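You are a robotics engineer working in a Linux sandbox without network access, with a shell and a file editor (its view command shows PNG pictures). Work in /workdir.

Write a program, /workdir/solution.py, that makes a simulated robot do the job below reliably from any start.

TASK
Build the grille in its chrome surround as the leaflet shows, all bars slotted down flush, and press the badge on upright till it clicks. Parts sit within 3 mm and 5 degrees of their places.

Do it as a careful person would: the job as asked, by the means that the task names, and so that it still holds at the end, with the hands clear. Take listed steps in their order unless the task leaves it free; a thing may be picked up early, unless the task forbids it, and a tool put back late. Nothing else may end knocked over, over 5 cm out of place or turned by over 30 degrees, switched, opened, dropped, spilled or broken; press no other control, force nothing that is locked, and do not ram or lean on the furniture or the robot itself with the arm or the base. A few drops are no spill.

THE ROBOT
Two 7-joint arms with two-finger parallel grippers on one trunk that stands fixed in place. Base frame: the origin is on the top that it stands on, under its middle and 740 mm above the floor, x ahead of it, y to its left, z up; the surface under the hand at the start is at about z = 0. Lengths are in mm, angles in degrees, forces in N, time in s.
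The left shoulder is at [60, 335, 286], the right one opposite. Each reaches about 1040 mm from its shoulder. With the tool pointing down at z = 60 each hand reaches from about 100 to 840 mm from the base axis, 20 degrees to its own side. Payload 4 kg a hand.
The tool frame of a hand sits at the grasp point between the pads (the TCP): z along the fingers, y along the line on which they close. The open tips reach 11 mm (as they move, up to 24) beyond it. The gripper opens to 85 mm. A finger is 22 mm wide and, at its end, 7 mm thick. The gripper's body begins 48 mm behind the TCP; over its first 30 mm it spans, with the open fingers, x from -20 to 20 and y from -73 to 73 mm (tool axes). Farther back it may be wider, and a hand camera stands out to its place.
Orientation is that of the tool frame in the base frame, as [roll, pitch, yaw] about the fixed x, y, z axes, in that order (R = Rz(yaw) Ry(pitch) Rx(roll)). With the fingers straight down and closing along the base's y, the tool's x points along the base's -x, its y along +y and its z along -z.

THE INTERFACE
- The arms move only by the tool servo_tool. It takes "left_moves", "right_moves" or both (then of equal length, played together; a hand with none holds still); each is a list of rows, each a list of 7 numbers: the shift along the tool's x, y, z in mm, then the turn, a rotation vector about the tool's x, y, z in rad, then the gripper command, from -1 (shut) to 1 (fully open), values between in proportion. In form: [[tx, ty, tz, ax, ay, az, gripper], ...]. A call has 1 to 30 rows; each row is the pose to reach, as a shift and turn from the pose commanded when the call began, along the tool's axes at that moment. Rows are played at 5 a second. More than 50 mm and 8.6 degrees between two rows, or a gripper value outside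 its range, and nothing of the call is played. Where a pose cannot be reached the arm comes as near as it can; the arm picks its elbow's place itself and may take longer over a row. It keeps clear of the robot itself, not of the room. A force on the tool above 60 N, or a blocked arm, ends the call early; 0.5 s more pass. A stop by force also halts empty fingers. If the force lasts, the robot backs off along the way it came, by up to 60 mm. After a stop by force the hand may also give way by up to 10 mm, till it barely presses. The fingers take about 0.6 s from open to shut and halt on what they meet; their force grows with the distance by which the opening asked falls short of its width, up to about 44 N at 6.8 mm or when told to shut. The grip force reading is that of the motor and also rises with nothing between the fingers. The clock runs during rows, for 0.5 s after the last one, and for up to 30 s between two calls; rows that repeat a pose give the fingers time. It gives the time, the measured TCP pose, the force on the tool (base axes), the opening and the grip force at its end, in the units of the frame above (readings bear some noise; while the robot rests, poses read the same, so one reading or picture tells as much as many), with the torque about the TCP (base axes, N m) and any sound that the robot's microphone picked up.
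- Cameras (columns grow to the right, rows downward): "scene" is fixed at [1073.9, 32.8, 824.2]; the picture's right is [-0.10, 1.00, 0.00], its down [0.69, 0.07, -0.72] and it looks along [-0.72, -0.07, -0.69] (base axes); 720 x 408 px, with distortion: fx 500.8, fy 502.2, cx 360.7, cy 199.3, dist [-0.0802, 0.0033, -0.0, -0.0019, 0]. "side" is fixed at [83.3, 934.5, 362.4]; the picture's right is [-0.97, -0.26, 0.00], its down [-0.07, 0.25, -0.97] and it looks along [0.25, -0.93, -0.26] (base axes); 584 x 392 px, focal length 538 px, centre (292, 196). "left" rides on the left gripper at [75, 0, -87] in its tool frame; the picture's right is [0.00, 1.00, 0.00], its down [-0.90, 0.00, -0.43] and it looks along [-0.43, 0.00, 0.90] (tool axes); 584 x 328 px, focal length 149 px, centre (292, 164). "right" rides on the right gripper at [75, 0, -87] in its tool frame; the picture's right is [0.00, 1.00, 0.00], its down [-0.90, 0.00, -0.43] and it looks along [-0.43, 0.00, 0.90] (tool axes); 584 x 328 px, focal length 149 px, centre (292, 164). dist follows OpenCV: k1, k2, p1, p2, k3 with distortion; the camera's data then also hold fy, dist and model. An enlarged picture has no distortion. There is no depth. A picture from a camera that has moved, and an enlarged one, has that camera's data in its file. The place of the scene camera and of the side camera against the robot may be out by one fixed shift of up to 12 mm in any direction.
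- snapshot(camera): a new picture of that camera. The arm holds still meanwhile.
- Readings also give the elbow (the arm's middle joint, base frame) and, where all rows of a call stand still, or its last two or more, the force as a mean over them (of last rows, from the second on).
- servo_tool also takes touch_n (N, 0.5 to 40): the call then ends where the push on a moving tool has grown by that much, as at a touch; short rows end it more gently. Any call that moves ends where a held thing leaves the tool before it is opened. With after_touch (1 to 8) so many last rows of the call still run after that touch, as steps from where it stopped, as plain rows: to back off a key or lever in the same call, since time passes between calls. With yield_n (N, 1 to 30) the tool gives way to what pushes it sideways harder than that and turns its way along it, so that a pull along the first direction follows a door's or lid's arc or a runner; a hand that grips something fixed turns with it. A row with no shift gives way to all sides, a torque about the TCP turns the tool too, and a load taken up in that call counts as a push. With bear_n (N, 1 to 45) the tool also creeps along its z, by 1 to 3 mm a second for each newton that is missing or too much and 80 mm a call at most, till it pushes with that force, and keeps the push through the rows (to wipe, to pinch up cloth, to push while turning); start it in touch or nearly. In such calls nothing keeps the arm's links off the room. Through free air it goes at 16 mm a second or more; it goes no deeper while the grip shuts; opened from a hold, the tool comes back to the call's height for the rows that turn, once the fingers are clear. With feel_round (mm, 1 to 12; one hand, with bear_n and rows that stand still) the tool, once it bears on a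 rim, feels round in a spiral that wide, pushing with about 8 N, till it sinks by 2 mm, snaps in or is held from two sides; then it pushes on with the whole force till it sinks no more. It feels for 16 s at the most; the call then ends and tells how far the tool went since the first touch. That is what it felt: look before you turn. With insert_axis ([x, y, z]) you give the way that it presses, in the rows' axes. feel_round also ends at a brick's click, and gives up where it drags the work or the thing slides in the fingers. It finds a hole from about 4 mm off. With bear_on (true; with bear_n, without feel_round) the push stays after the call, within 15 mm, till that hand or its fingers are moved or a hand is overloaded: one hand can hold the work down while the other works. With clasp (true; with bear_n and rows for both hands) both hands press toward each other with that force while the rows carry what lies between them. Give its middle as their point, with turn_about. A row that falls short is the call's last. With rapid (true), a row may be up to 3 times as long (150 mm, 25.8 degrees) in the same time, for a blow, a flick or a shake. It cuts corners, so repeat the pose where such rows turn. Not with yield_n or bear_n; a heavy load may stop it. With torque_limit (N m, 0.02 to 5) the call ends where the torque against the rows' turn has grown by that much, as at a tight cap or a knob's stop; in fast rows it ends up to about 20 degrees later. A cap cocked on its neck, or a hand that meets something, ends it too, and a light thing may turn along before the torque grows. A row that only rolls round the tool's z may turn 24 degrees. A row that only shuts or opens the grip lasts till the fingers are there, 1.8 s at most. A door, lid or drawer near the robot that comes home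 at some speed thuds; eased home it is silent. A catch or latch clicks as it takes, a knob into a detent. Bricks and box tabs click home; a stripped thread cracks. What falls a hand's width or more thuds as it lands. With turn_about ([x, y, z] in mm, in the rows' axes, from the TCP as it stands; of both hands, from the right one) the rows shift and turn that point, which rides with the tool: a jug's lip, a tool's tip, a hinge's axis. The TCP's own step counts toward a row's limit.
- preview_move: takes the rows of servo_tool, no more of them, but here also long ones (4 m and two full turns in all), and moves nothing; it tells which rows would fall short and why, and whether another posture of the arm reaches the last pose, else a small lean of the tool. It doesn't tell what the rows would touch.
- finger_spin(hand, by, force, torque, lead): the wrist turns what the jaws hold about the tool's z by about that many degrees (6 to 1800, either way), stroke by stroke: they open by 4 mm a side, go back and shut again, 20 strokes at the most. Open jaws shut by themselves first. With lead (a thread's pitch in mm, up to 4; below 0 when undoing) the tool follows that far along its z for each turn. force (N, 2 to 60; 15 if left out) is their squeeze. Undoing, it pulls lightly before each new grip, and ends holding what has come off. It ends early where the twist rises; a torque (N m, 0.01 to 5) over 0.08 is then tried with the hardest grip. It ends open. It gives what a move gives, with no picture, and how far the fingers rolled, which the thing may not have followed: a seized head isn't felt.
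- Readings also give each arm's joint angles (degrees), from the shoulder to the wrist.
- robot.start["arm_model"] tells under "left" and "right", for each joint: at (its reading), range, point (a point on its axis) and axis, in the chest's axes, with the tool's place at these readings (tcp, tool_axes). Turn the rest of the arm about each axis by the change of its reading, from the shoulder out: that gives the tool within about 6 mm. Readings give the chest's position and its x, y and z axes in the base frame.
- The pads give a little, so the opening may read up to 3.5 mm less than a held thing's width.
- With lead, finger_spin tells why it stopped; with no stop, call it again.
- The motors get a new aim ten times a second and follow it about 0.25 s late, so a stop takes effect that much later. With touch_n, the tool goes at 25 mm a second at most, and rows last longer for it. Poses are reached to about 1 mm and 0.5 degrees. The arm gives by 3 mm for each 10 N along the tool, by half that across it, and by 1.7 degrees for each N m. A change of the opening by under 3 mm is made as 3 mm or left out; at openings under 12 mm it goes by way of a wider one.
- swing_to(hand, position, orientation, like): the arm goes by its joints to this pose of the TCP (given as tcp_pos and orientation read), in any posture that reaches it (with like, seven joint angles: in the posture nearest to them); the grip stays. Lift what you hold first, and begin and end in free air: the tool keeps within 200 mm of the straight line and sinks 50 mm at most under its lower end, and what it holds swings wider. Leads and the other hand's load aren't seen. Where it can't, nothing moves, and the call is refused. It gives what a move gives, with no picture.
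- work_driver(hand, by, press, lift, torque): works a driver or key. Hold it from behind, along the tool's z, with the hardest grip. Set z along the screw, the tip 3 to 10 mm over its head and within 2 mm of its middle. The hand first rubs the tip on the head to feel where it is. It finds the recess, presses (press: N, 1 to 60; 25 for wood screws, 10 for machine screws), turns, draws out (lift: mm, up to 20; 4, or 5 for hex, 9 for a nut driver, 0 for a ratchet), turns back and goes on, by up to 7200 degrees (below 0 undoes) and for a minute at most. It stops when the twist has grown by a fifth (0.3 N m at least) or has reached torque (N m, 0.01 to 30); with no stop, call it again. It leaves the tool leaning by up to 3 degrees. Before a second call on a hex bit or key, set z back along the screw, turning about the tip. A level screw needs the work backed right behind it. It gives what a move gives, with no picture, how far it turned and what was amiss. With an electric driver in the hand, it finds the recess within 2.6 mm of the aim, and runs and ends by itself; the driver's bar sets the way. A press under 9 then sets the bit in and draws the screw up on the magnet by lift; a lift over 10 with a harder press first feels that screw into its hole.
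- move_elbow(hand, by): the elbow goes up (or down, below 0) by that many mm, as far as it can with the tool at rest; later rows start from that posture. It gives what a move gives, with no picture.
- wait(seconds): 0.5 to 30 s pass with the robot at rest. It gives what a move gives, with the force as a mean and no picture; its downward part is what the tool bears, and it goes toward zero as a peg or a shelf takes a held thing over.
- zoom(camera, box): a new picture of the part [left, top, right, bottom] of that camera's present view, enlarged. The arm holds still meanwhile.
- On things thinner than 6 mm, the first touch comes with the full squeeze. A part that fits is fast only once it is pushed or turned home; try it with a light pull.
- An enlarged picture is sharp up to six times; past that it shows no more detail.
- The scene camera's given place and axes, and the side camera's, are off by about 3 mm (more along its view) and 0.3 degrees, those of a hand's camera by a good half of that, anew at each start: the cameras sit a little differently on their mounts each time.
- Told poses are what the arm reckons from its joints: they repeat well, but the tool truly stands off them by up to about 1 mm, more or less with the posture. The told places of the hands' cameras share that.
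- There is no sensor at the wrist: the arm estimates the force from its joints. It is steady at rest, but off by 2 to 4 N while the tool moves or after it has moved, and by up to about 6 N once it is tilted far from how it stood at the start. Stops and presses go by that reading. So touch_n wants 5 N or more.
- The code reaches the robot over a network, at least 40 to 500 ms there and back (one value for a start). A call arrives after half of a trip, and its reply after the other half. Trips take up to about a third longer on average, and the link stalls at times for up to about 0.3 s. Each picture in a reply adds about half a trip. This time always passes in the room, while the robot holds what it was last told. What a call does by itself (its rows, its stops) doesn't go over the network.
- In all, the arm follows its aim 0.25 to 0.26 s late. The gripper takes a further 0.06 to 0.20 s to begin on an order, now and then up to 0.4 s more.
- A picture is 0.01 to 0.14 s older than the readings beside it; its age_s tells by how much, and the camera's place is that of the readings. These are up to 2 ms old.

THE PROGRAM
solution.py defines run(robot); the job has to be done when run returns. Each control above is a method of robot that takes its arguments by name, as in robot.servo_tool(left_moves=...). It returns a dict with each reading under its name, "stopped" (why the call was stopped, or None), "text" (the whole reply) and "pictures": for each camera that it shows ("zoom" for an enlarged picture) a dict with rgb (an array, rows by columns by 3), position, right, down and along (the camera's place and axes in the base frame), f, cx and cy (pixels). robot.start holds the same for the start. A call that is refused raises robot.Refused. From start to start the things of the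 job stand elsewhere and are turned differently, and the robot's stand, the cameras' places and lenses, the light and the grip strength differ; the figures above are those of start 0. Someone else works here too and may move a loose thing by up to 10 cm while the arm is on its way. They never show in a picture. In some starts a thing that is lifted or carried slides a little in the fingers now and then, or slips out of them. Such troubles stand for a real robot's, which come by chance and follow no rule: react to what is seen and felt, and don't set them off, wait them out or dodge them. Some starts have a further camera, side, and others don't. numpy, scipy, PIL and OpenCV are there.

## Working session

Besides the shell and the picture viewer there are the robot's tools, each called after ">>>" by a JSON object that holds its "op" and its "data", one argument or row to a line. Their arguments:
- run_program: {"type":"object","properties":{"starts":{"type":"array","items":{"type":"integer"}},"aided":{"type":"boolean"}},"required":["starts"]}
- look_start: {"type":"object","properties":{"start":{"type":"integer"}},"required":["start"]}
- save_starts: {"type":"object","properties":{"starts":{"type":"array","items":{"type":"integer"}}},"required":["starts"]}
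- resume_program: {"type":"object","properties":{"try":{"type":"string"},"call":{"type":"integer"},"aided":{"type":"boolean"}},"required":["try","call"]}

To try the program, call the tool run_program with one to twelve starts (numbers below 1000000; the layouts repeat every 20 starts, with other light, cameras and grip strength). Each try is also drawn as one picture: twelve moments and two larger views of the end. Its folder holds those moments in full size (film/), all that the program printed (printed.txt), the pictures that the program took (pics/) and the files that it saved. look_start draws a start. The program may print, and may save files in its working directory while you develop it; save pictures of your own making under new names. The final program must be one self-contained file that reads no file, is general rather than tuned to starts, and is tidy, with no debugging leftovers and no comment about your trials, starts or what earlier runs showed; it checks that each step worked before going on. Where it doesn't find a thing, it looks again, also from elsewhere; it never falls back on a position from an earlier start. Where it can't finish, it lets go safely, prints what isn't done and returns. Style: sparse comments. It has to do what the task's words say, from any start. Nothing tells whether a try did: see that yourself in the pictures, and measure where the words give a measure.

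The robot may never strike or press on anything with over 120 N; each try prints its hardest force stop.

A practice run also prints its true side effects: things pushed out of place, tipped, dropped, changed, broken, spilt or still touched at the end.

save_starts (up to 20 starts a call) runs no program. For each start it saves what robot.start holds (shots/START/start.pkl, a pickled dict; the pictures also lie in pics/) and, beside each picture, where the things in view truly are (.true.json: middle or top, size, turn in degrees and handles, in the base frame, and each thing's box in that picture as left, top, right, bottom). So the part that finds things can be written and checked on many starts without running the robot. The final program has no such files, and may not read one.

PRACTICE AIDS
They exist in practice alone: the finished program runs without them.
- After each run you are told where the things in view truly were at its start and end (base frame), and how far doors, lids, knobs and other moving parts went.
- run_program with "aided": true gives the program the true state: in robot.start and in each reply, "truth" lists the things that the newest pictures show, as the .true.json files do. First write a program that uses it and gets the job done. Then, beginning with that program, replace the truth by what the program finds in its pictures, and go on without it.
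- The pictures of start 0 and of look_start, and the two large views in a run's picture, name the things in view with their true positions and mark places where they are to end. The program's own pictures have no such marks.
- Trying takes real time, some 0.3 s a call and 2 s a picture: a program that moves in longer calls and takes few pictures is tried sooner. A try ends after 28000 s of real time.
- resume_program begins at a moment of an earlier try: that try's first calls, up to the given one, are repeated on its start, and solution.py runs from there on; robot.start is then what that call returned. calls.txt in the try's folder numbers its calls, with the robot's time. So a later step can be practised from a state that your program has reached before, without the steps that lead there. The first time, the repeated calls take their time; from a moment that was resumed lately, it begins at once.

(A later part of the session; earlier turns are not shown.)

View /workdir/runs/030_start157/film.png

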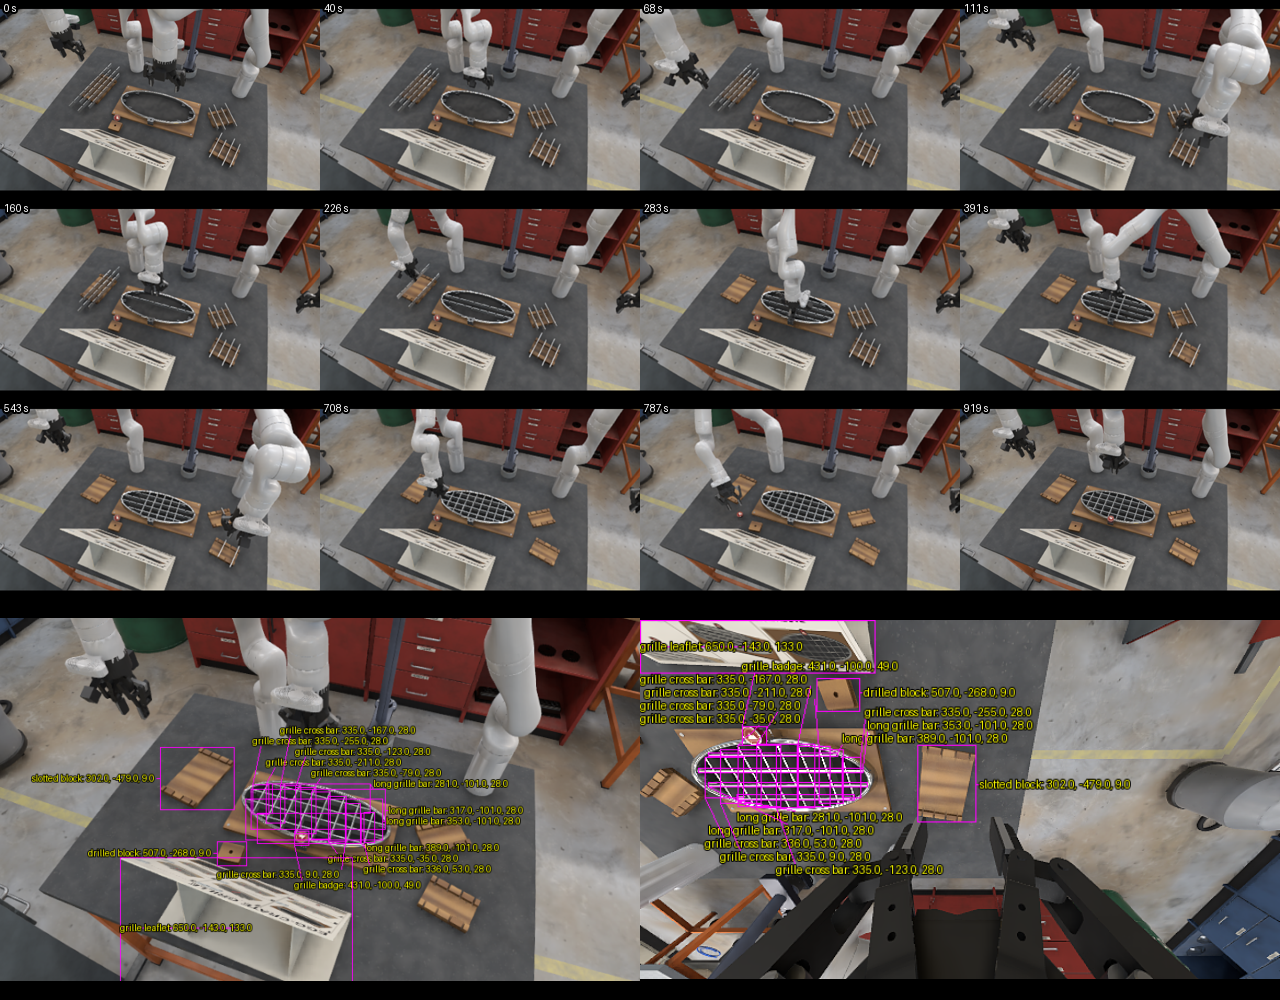

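>>> {"op": "run_program", "data": {
  "starts": [162,163,164,165,166,167,168,169,170,171]
}}

```text
start 162: the program ran to its end; ended at 801 s after 420 calls; force stops 0; side effects: none; picture: runs/031_start162/film.png
truly, at the start (base frame, mm): long grille bar middle [409.0, -430.0, 20.0], turned -5.0 degrees; long grille bar middle [407.0, -462.0, 20.0], turned -5.0 degrees; long grille bar middle [404.0, -495.0, 20.0], turned -5.0 degrees; long grille bar middle [401.0, -528.0, 20.0], turned -5.0 degrees; grille cross bar middle [185.0, 272.0, 20.0], turned 30.0 degrees; grille cross bar middle [202.0, 244.0, 20.0], turned 30.0 degrees; grille cross bar middle [218.0, 215.0, 20.0], turned 30.0 degrees; grille cross bar middle [235.0, 186.0, 20.0], turned 30.0 degrees; grille cross bar middle [444.0, 302.0, 20.0], turned -34.0 degrees; grille cross bar middle [426.0, 274.0, 20.0], turned -34.0 degrees; grille cross bar middle [408.0, 247.0, 20.0], turned -34.0 degrees; grille cross bar middle [389.0, 219.0, 20.0], turned -34.0 degrees; grille badge middle [469.0, -55.0, 11.0], turned 180.0 degrees; slotted block middle [405.0, -479.0, 9.0], turned -5.0 degrees; drilled block middle [505.0, -270.0, 9.0], turned -90.0 degrees; grille leaflet middle [646.0, -156.0, 133.0], turned -90.0 degrees
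truly, at the end (base frame, mm): long grille bar middle [389.0, -101.0, 28.0], turned 90.0 degrees; long grille bar middle [353.0, -101.0, 28.0], turned 90.0 degrees; long grille bar middle [281.0, -101.0, 28.0], turned 90.0 degrees; long grille bar middle [317.0, -101.0, 28.0], turned 90.0 degrees; grille cross bar middle [335.0, -35.0, 28.0], turned 0.0 degrees; grille cross bar middle [336.0, 53.0, 28.0], turned 0.0 degrees; grille cross bar middle [335.0, -79.0, 28.0], turned 0.0 degrees; grille cross bar middle [336.0, 9.0, 28.0], turned 0.0 degrees; grille cross bar middle [335.0, -211.0, 28.0], turned 0.0 degrees; grille cross bar middle [335.0, -123.0, 28.0], turned 0.0 degrees; grille cross bar middle [335.0, -255.0, 28.0], turned 0.0 degrees; grille cross bar middle [335.0, -167.0, 28.0], turned 0.0 degrees; grille badge middle [431.0, -100.0, 49.0], turned -90.0 degrees; slotted block middle [405.0, -479.0, 9.0], turned -5.0 degrees; grille leaflet middle [646.0, -156.0, 133.0], turned -90.0 degrees; drilled block middle [505.0, -270.0, 9.0], turned -90.0 degrees
Done: all bars are down and the badge has clicked on.

start 163: the program ran to its end; ended at 825 s after 441 calls; force stops 0; side effects: none; picture: runs/031_start163/film.png
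truly, at the start (base frame, mm): long grille bar middle [532.0, -434.0, 20.0], turned 10.0 degrees; long grille bar middle [538.0, -466.0, 20.0], turned 10.0 degrees; long grille bar middle [544.0, -499.0, 20.0], turned 10.0 degrees; long grille bar middle [550.0, -531.0, 20.0], turned 10.0 degrees; grille cross bar middle [223.0, 222.0, 20.0], turned -6.0 degrees; grille cross bar middle [220.0, 189.0, 20.0], turned -6.0 degrees; grille cross bar middle [216.0, 156.0, 20.0], turned -6.0 degrees; grille cross bar middle [213.0, 123.0, 20.0], turned -6.0 degrees; grille cross bar middle [370.0, 289.0, 20.0], turned 0.0 degrees; grille cross bar middle [370.0, 256.0, 20.0], turned 0.0 degrees; grille cross bar middle [369.0, 223.0, 20.0], turned 0.0 degrees; grille cross bar middle [369.0, 190.0, 20.0], turned 0.0 degrees; grille badge middle [463.0, -279.0, 10.0], turned 114.0 degrees; drilled block middle [505.0, -320.0, 9.0], turned -90.0 degrees; grille leaflet middle [647.0, -136.0, 133.0], turned -91.0 degrees; slotted block middle [541.0, -483.0, 9.0], turned 10.0 degrees
truly, at the end (base frame, mm): long grille bar middle [281.0, -150.0, 28.0], turned 90.0 degrees; long grille bar middle [317.0, -151.0, 28.0], turned 90.0 degrees; long grille bar middle [389.0, -150.0, 28.0], turned 90.0 degrees; long grille bar middle [353.0, -151.0, 28.0], turned 90.0 degrees; grille cross bar middle [335.0, -84.0, 28.0], turned 0.0 degrees; grille cross bar middle [335.0, 4.0, 28.0], turned 0.0 degrees; grille cross bar middle [335.0, -128.0, 28.0], turned 0.0 degrees; grille cross bar middle [335.0, -40.0, 28.0], turned 0.0 degrees; grille cross bar middle [336.0, -260.0, 28.0], turned 0.0 degrees; grille cross bar middle [335.0, -172.0, 28.0], turned 0.0 degrees; grille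 cross bar middle [336.0, -305.0, 28.0], turned 0.0 degrees; grille cross bar middle [336.0, -216.0, 28.0], turned 0.0 degrees; grille badge middle [431.0, -150.0, 49.0], turned -90.0 degrees; slotted block middle [541.0, -483.0, 9.0], turned 10.0 degrees; grille leaflet middle [647.0, -136.0, 133.0], turned -91.0 degrees; drilled block middle [505.0, -320.0, 9.0], turned -90.0 degrees
Done: all bars are down and the badge has clicked on.

start 164: the program ran to its end; ended at 805 s after 401 calls; force stops 0; side effects: none; picture: runs/031_start164/film.png
truly, at the start (base frame, mm): long grille bar middle [368.0, -329.0, 20.0], turned 22.0 degrees; long grille bar middle [380.0, -360.0, 20.0], turned 22.0 degrees; long grille bar middle [392.0, -390.0, 20.0], turned 22.0 degrees; long grille bar middle [405.0, -421.0, 20.0], turned 22.0 degrees; grille cross bar middle [227.0, 392.0, 20.0], turned 27.0 degrees; grille cross bar middle [242.0, 363.0, 20.0], turned 27.0 degrees; grille cross bar middle [257.0, 334.0, 20.0], turned 27.0 degrees; grille cross bar middle [272.0, 304.0, 20.0], turned 27.0 degrees; grille cross bar middle [505.0, 407.0, 20.0], turned -29.0 degrees; grille cross bar middle [489.0, 378.0, 20.0], turned -29.0 degrees; grille cross bar middle [472.0, 349.0, 20.0], turned -29.0 degrees; grille cross bar middle [456.0, 321.0, 20.0], turned -29.0 degrees; grille badge middle [474.0, -114.0, 10.0], turned 48.0 degrees; slotted block middle [481.0, 364.0, 9.0], turned -29.0 degrees; drilled block middle [506.0, -134.0, 9.0], turned -96.0 degrees; grille leaflet middle [655.0, -19.0, 133.0], turned -88.0 degrees
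truly, at the end (base frame, mm): long grille bar middle [281.0, 0.0, 28.0], turned 90.0 degrees; long grille bar middle [317.0, -1.0, 28.0], turned 90.0 degrees; long grille bar middle [389.0, 0.0, 28.0], turned 90.0 degrees; long grille bar middle [353.0, 0.0, 28.0], turned 90.0 degrees; grille cross bar middle [335.0, 66.0, 28.0], turned 0.0 degrees; grille cross bar middle [335.0, 154.0, 28.0], turned 0.0 degrees; grille cross bar middle [335.0, 22.0, 28.0], turned 0.0 degrees; grille cross bar middle [335.0, 110.0, 28.0], turned 0.0 degrees; grille cross bar middle [335.0, -110.0, 28.0], turned 0.0 degrees; grille cross bar middle [335.0, -22.0, 28.0], turned 0.0 degrees; grille cross bar middle [336.0, -155.0, 28.0], turned 0.0 degrees; grille cross bar middle [335.0, -66.0, 28.0], turned 0.0 degrees; grille badge middle [431.0, 0.0, 49.0], turned -91.0 degrees; drilled block middle [506.0, -134.0, 9.0], turned -96.0 degrees; grille leaflet middle [655.0, -19.0, 133.0], turned -88.0 degrees; slotted block middle [480.0, 364.0, 9.0], turned -29.0 degrees
Done: all bars are down and the badge has clicked on.

start 165: the program ran to its end; ended at 837 s after 437 calls; force stops 0; side effects: none; picture: runs/031_start165/film.png
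truly, at the start (base frame, mm): long grille bar middle [532.0, -221.0, 20.0], turned 1.0 degrees; long grille bar middle [532.0, -254.0, 20.0], turned 1.0 degrees; long grille bar middle [533.0, -286.0, 20.0], turned 1.0 degrees; long grille bar middle [534.0, -319.0, 20.0], turned 1.0 degrees; grille cross bar middle [283.0, 469.0, 20.0], turned 24.0 degrees; grille cross bar middle [297.0, 439.0, 20.0], turned 24.0 degrees; grille cross bar middle [310.0, 408.0, 20.0], turned 24.0 degrees; grille cross bar middle [323.0, 378.0, 20.0], turned 24.0 degrees; grille cross bar middle [507.0, 463.0, 20.0], turned -8.0 degrees; grille cross bar middle [502.0, 430.0, 20.0], turned -8.0 degrees; grille cross bar middle [497.0, 397.0, 20.0], turned -8.0 degrees; grille cross bar middle [493.0, 365.0, 20.0], turned -8.0 degrees; grille badge middle [492.0, -35.0, 11.0], turned 22.0 degrees; drilled block middle [505.0, -120.0, 9.0], turned -90.0 degrees; slotted block middle [533.0, -270.0, 9.0], turned 1.0 degrees; grille leaflet middle [651.0, 58.0, 133.0], turned -93.0 degrees
truly, at the end (base frame, mm): long grille bar middle [281.0, 49.0, 28.0], turned 90.0 degrees; long grille bar middle [317.0, 49.0, 28.0], turned 90.0 degrees; long grille bar middle [389.0, 49.0, 28.0], turned 90.0 degrees; long grille bar middle [353.0, 49.0, 28.0], turned 90.0 degrees; grille cross bar middle [335.0, 115.0, 28.0], turned 0.0 degrees; grille cross bar middle [336.0, 203.0, 28.0], turned 0.0 degrees; grille cross bar middle [336.0, 71.0, 28.0], turned 0.0 degrees; grille cross bar middle [336.0, 159.0, 28.0], turned 0.0 degrees; grille cross bar middle [335.0, -61.0, 28.0], turned 0.0 degrees; grille cross bar middle [336.0, 27.0, 28.0], turned 0.0 degrees; grille cross bar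 middle [335.0, -105.0, 28.0], turned 0.0 degrees; grille cross bar middle [336.0, -17.0, 28.0], turned 0.0 degrees; grille badge middle [431.0, 50.0, 49.0], turned -90.0 degrees; grille leaflet middle [651.0, 58.0, 133.0], turned -93.0 degrees; drilled block middle [505.0, -120.0, 9.0], turned -90.0 degrees; slotted block middle [533.0, -270.0, 9.0], turned 1.0 degrees
Trouble: a part slipped out of the fingers
Done: all bars are down and the badge has clicked on.

start 166: the program ran to its end; ended at 787 s after 424 calls; force stops 0; side effects: none; picture: runs/031_start166/film.png
truly, at the start (base frame, mm): long grille bar middle [297.0, -389.0, 20.0], turned 12.0 degrees; long grille bar middle [304.0, -422.0, 20.0], turned 12.0 degrees; long grille bar middle [311.0, -454.0, 20.0], turned 12.0 degrees; long grille bar middle [318.0, -486.0, 20.0], turned 12.0 degrees; grille cross bar middle [233.0, 350.0, 20.0], turned 24.0 degrees; grille cross bar middle [247.0, 319.0, 20.0], turned 24.0 degrees; grille cross bar middle [260.0, 289.0, 20.0], turned 24.0 degrees; grille cross bar middle [274.0, 259.0, 20.0], turned 24.0 degrees; grille cross bar middle [459.0, 354.0, 20.0], turned -15.0 degrees; grille cross bar middle [450.0, 322.0, 20.0], turned -15.0 degrees; grille cross bar middle [442.0, 291.0, 20.0], turned -15.0 degrees; grille cross bar middle [434.0, 259.0, 20.0], turned -15.0 degrees; grille badge middle [459.0, -109.0, 10.0], turned 40.0 degrees; drilled block middle [505.0, -220.0, 9.0], turned -90.0 degrees; grille leaflet middle [653.0, -110.0, 133.0], turned -89.0 degrees; slotted block middle [308.0, -438.0, 9.0], turned 12.0 degrees
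truly, at the end (base frame, mm): long grille bar middle [281.0, -51.0, 28.0], turned 90.0 degrees; long grille bar middle [317.0, -50.0, 28.0], turned 90.0 degrees; long grille bar middle [389.0, -50.0, 28.0], turned 90.0 degrees; long grille bar middle [353.0, -50.0, 28.0], turned 90.0 degrees; grille cross bar middle [336.0, 16.0, 28.0], turned 0.0 degrees; grille cross bar middle [336.0, 103.0, 28.0], turned 0.0 degrees; grille cross bar middle [336.0, -28.0, 28.0], turned 0.0 degrees; grille cross bar middle [336.0, 60.0, 28.0], turned 0.0 degrees; grille cross bar middle [335.0, -161.0, 28.0], turned 0.0 degrees; grille cross bar middle [335.0, -73.0, 28.0], turned 0.0 degrees; grille cross bar middle [336.0, -205.0, 28.0], turned 0.0 degrees; grille cross bar middle [335.0, -117.0, 28.0], turned 0.0 degrees; grille badge middle [431.0, -50.0, 49.0], turned -91.0 degrees; slotted block middle [308.0, -438.0, 9.0], turned 13.0 degrees; grille leaflet middle [653.0, -110.0, 133.0], turned -89.0 degrees; drilled block middle [505.0, -220.0, 9.0], turned -90.0 degrees
Done: all bars are down and the badge has clicked on.

start 167: the program ran to its end; ended at 716 s after 397 calls; force stops 0; side effects: none; picture: runs/031_start167/film.png
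truly, at the start (base frame, mm): long grille bar middle [420.0, -358.0, 20.0], turned 6.0 degrees; long grille bar middle [424.0, -391.0, 20.0], turned 6.0 degrees; long grille bar middle [427.0, -424.0, 20.0], turned 6.0 degrees; long grille bar middle [431.0, -457.0, 20.0], turned 6.0 degrees; grille cross bar middle [275.0, 275.0, 20.0], turned 16.0 degrees; grille cross bar middle [284.0, 243.0, 20.0], turned 16.0 degrees; grille cross bar middle [293.0, 211.0, 20.0], turned 16.0 degrees; grille cross bar middle [302.0, 180.0, 20.0], turned 16.0 degrees; grille cross bar middle [510.0, 302.0, 20.0], turned 24.0 degrees; grille cross bar middle [524.0, 271.0, 20.0], turned 24.0 degrees; grille cross bar middle [538.0, 241.0, 20.0], turned 24.0 degrees; grille cross bar middle [551.0, 211.0, 20.0], turned 24.0 degrees; grille badge middle [510.0, 42.0, 11.0], turned 77.0 degrees; drilled block middle [505.0, -270.0, 9.0], turned -90.0 degrees; slotted block middle [425.0, -407.0, 9.0], turned 6.0 degrees; grille leaflet middle [657.0, -112.0, 133.0], turned -89.0 degrees
truly, at the end (base frame, mm): long grille bar middle [281.0, -101.0, 28.0], turned 90.0 degrees; long grille bar middle [317.0, -101.0, 28.0], turned 90.0 degrees; long grille bar middle [389.0, -101.0, 28.0], turned 90.0 degrees; long grille bar middle [353.0, -101.0, 28.0], turned 90.0 degrees; grille cross bar middle [336.0, -35.0, 28.0], turned 0.0 degrees; grille cross bar middle [336.0, 53.0, 28.0], turned 0.0 degrees; grille cross bar middle [336.0, -79.0, 28.0], turned 0.0 degrees; grille cross bar middle [336.0, 9.0, 28.0], turned 0.0 degrees; grille cross bar middle [336.0, -211.0, 28.0], turned 0.0 degrees; grille cross bar middle [335.0, -123.0, 28.0], turned 0.0 degrees; grille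 cross bar middle [335.0, -255.0, 28.0], turned 0.0 degrees; grille cross bar middle [335.0, -167.0, 28.0], turned 0.0 degrees; grille badge middle [431.0, -100.0, 49.0], turned -91.0 degrees; slotted block middle [425.0, -408.0, 9.0], turned 6.0 degrees; grille leaflet middle [657.0, -112.0, 133.0], turned -89.0 degrees; drilled block middle [505.0, -270.0, 9.0], turned -90.0 degrees
Done: all bars are down and the badge has clicked on.

start 168: the program ran to its end; ended at 787 s after 410 calls; force stops 0; side effects: none; picture: runs/031_start168/film.png
truly, at the start (base frame, mm): long grille bar middle [469.0, -383.0, 20.0], turned 20.0 degrees; long grille bar middle [480.0, -414.0, 20.0], turned 20.0 degrees; long grille bar middle [491.0, -446.0, 20.0], turned 20.0 degrees; long grille bar middle [502.0, -477.0, 20.0], turned 20.0 degrees; grille cross bar middle [309.0, 268.0, 20.0], turned -10.0 degrees; grille cross bar middle [303.0, 236.0, 20.0], turned -10.0 degrees; grille cross bar middle [298.0, 203.0, 20.0], turned -10.0 degrees; grille cross bar middle [292.0, 171.0, 20.0], turned -10.0 degrees; grille cross bar middle [510.0, 260.0, 20.0], turned -8.0 degrees; grille cross bar middle [506.0, 228.0, 20.0], turned -8.0 degrees; grille cross bar middle [501.0, 195.0, 20.0], turned -8.0 degrees; grille cross bar middle [496.0, 162.0, 20.0], turned -8.0 degrees; grille badge middle [509.0, -176.0, 11.0], turned 82.0 degrees; grille leaflet middle [655.0, -90.0, 133.0], turned -90.0 degrees; drilled block middle [505.0, -270.0, 9.0], turned -90.0 degrees; slotted block middle [486.0, -430.0, 9.0], turned 20.0 degrees
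truly, at the end (base frame, mm): long grille bar middle [281.0, -101.0, 28.0], turned 90.0 degrees; long grille bar middle [317.0, -100.0, 28.0], turned 90.0 degrees; long grille bar middle [389.0, -101.0, 28.0], turned 90.0 degrees; long grille bar middle [353.0, -100.0, 28.0], turned 90.0 degrees; grille cross bar middle [335.0, -34.0, 28.0], turned 0.0 degrees; grille cross bar middle [335.0, 54.0, 28.0], turned 0.0 degrees; grille cross bar middle [335.0, -78.0, 28.0], turned 0.0 degrees; grille cross bar middle [335.0, 10.0, 28.0], turned 0.0 degrees; grille cross bar middle [336.0, -210.0, 28.0], turned 0.0 degrees; grille cross bar middle [335.0, -122.0, 28.0], turned 0.0 degrees; grille cross bar middle [336.0, -255.0, 28.0], turned 0.0 degrees; grille cross bar middle [335.0, -166.0, 28.0], turned 0.0 degrees; grille badge middle [431.0, -100.0, 49.0], turned -90.0 degrees; slotted block middle [486.0, -430.0, 9.0], turned 20.0 degrees; grille leaflet middle [655.0, -90.0, 133.0], turned -90.0 degrees; drilled block middle [505.0, -270.0, 9.0], turned -90.0 degrees
Done: all bars are down and the badge has clicked on.

start 169: the program ran to its end; ended at 1021 s after 448 calls; force stops 0; side effects: none; picture: runs/031_start169/film.png
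truly, at the start (base frame, mm): long grille bar middle [381.0, -368.0, 20.0], turned 15.0 degrees; long grille bar middle [390.0, -400.0, 20.0], turned 15.0 degrees; long grille bar middle [398.0, -432.0, 20.0], turned 15.0 degrees; long grille bar middle [406.0, -464.0, 20.0], turned 15.0 degrees; grille cross bar middle [275.0, 323.0, 20.0], turned -6.0 degrees; grille cross bar middle [271.0, 290.0, 20.0], turned -6.0 degrees; grille cross bar middle [268.0, 257.0, 20.0], turned -6.0 degrees; grille cross bar middle [264.0, 224.0, 20.0], turned -6.0 degrees; grille cross bar middle [441.0, 348.0, 20.0], turned 31.0 degrees; grille cross bar middle [458.0, 319.0, 20.0], turned 31.0 degrees; grille cross bar middle [475.0, 291.0, 20.0], turned 31.0 degrees; grille cross bar middle [492.0, 263.0, 20.0], turned 31.0 degrees; grille badge middle [318.0, -291.0, 10.0], turned 27.0 degrees; slotted block middle [394.0, -416.0, 9.0], turned 15.0 degrees; grille leaflet middle [599.0, -37.0, 133.0], turned -91.0 degrees; drilled block middle [455.0, -220.0, 9.0], turned -90.0 degrees
truly, at the end (base frame, mm): long grille bar middle [231.0, -51.0, 28.0], turned 90.0 degrees; long grille bar middle [267.0, -51.0, 28.0], turned 90.0 degrees; long grille bar middle [339.0, -51.0, 28.0], turned 90.0 degrees; long grille bar middle [303.0, -51.0, 28.0], turned 90.0 degrees; grille cross bar middle [285.0, 16.0, 28.0], turned 0.0 degrees; grille cross bar middle [285.0, 104.0, 28.0], turned 0.0 degrees; grille cross bar middle [285.0, -28.0, 28.0], turned 0.0 degrees; grille cross bar middle [285.0, 60.0, 28.0], turned 0.0 degrees; grille cross bar middle [285.0, -160.0, 28.0], turned 0.0 degrees; grille cross bar middle [285.0, -72.0, 28.0], turned 0.0 degrees; grille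 cross bar middle [286.0, -205.0, 28.0], turned 0.0 degrees; grille cross bar middle [285.0, -116.0, 28.0], turned 0.0 degrees; grille badge middle [381.0, -50.0, 49.0], turned -91.0 degrees; slotted block middle [394.0, -416.0, 9.0], turned 15.0 degrees; grille leaflet middle [599.0, -37.0, 133.0], turned -91.0 degrees; drilled block middle [455.0, -220.0, 9.0], turned -90.0 degrees
Done: all bars are down and the badge has clicked on.

start 170: the program ran to its end; ended at 1061 s after 507 calls; force stops 0; side effects: none; picture: runs/031_start170/film.png
truly, at the start (base frame, mm): long grille bar middle [326.0, -340.0, 20.0], turned 12.0 degrees; long grille bar middle [333.0, -372.0, 20.0], turned 12.0 degrees; long grille bar middle [339.0, -404.0, 20.0], turned 12.0 degrees; long grille bar middle [346.0, -437.0, 20.0], turned 12.0 degrees; grille cross bar middle [220.0, 354.0, 20.0], turned 25.0 degrees; grille cross bar middle [234.0, 324.0, 20.0], turned 25.0 degrees; grille cross bar middle [248.0, 294.0, 20.0], turned 25.0 degrees; grille cross bar middle [262.0, 264.0, 20.0], turned 25.0 degrees; grille cross bar middle [487.0, 339.0, 20.0], turned 11.0 degrees; grille cross bar middle [493.0, 307.0, 20.0], turned 11.0 degrees; grille cross bar middle [500.0, 275.0, 20.0], turned 11.0 degrees; grille cross bar middle [507.0, 242.0, 20.0], turned 11.0 degrees; grille badge middle [525.0, -293.0, 11.0], turned 96.0 degrees; slotted block middle [336.0, -388.0, 9.0], turned 12.0 degrees; drilled block middle [505.0, -220.0, 9.0], turned -90.0 degrees; slotted block middle [497.0, 291.0, 9.0], turned 11.0 degrees
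truly, at the end (base frame, mm): long grille bar middle [281.0, -51.0, 28.0], turned 90.0 degrees; long grille bar middle [317.0, -51.0, 28.0], turned 90.0 degrees; long grille bar middle [389.0, -51.0, 28.0], turned 90.0 degrees; long grille bar middle [353.0, -51.0, 28.0], turned 90.0 degrees; grille cross bar middle [336.0, 15.0, 28.0], turned 0.0 degrees; grille cross bar middle [336.0, 103.0, 28.0], turned 0.0 degrees; grille cross bar middle [335.0, -29.0, 28.0], turned 0.0 degrees; grille cross bar middle [336.0, 59.0, 28.0], turned 0.0 degrees; grille cross bar middle [335.0, -161.0, 28.0], turned 0.0 degrees; grille cross bar middle [335.0, -73.0, 28.0], turned -180.0 degrees; grille cross bar middle [335.0, -205.0, 28.0], turned 0.0 degrees; grille cross bar middle [335.0, -117.0, 28.0], turned 0.0 degrees; grille badge middle [431.0, -50.0, 49.0], turned -90.0 degrees; slotted block middle [336.0, -388.0, 9.0], turned 12.0 degrees; grille leaflet middle [661.0, -102.0, 133.0], turned -91.0 degrees; drilled block middle [505.0, -220.0, 9.0], turned -90.0 degrees
Trouble: a part slipped out of the fingers
Trouble: a part slipped out of the fingers
Done: all bars are down and the badge has clicked on.

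start 171: the program ran to its end; ended at 879 s after 470 calls; force stops 0; side effects: none; picture: runs/031_start171/film.png
truly, at the start (base frame, mm): long grille bar middle [502.0, -274.0, 20.0], turned 13.0 degrees; long grille bar middle [509.0, -307.0, 20.0], turned 13.0 degrees; long grille bar middle [516.0, -339.0, 20.0], turned 13.0 degrees; long grille bar middle [524.0, -371.0, 20.0], turned 13.0 degrees; grille cross bar middle [236.0, 371.0, 20.0], turned 8.0 degrees; grille cross bar middle [241.0, 339.0, 20.0], turned 8.0 degrees; grille cross bar middle [245.0, 306.0, 20.0], turned 8.0 degrees; grille cross bar middle [250.0, 273.0, 20.0], turned 8.0 degrees; grille cross bar middle [507.0, 397.0, 20.0], turned -17.0 degrees; grille cross bar middle [498.0, 365.0, 20.0], turned -17.0 degrees; grille cross bar middle [488.0, 334.0, 20.0], turned -17.0 degrees; grille cross bar middle [478.0, 302.0, 20.0], turned -17.0 degrees; grille badge middle [458.0, -64.0, 10.0], turned -44.0 degrees; drilled block middle [505.0, -170.0, 9.0], turned -90.0 degrees; slotted block middle [513.0, -323.0, 9.0], turned 13.0 degrees; grille leaflet middle [659.0, -2.0, 133.0], turned -89.0 degrees
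truly, at the end (base frame, mm): long grille bar middle [281.0, 0.0, 28.0], turned 90.0 degrees; long grille bar middle [317.0, -1.0, 28.0], turned 90.0 degrees; long grille bar middle [389.0, -1.0, 28.0], turned 90.0 degrees; long grille bar middle [353.0, -1.0, 28.0], turned 90.0 degrees; grille cross bar middle [335.0, 66.0, 28.0], turned 0.0 degrees; grille cross bar middle [335.0, 154.0, 28.0], turned 0.0 degrees; grille cross bar middle [335.0, 22.0, 28.0], turned 0.0 degrees; grille cross bar middle [335.0, 110.0, 28.0], turned 0.0 degrees; grille cross bar middle [335.0, -111.0, 28.0], turned 0.0 degrees; grille cross bar middle [335.0, -22.0, 28.0], turned 0.0 degrees; grille cross bar middle [336.0, -155.0, 28.0], turned 0.0 degrees; grille cross bar middle [335.0, -66.0, 28.0], turned 0.0 degrees; grille badge middle [431.0, 0.0, 49.0], turned -90.0 degrees; grille leaflet middle [659.0, -2.0, 133.0], turned -89.0 degrees; drilled block middle [505.0, -170.0, 9.0], turned -90.0 degrees; slotted block middle [493.0, 349.0, 9.0], turned -17.0 degrees
Trouble: a part slipped out of the fingers
Done: all bars are down and the badge has clicked on.
```

```bash
cd /workdir; md5sum solution.py runs/031_start171/solution.py runs/030_start152/solution.py; grep -n "#" solution.py | cut -c1-130; grep -nE "print\(|truth|note\(|pickle|imwrite|imread|sleep|[^.]open\(" solution.py | cut -c1-130; cat runs/03[01]_start*/printed.txt | sort | uniq -c
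```

```text
365fcb32f60732af7c462010d65063bd  solution.py
365fcb32f60732af7c462010d65063bd  runs/031_start171/solution.py
365fcb32f60732af7c462010d65063bd  runs/030_start152/solution.py
14:# The hand: camera mount in the tool frame, and lengths along the tool.
267:# The kit. The board's frame has x toward the badge's socket and y along the long bars.
273:GLINT = 1.7  # a bar's bright top shows this much above its edge
279:# Length, x, y and yaw of each bar, in the leaflet's order.
699:        # Long bars are notched from above, cross bars from below.
712:    # Tilt and height of the face when it stands on its stud, lies tipped, stands on its rim or lies face down.
853:        middle = middle + 6 * sight  # only the upper half of the rim shows red
861:# Outline of the hand in its own frame, for keeping it clear of things.
244:    def open(self, opening):
1042:        print("Trouble:", trouble)
1791:        print("Done: all bars are down and the badge has clicked on.")
1794:        print(f"Not done: {len(bench.seated)} of {len(PLACES)} bars are in, and the badge is not rightly on.")
     20 Done: all bars are down and the badge has clicked on.
      6 Trouble: a part slipped out of the fingers
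```

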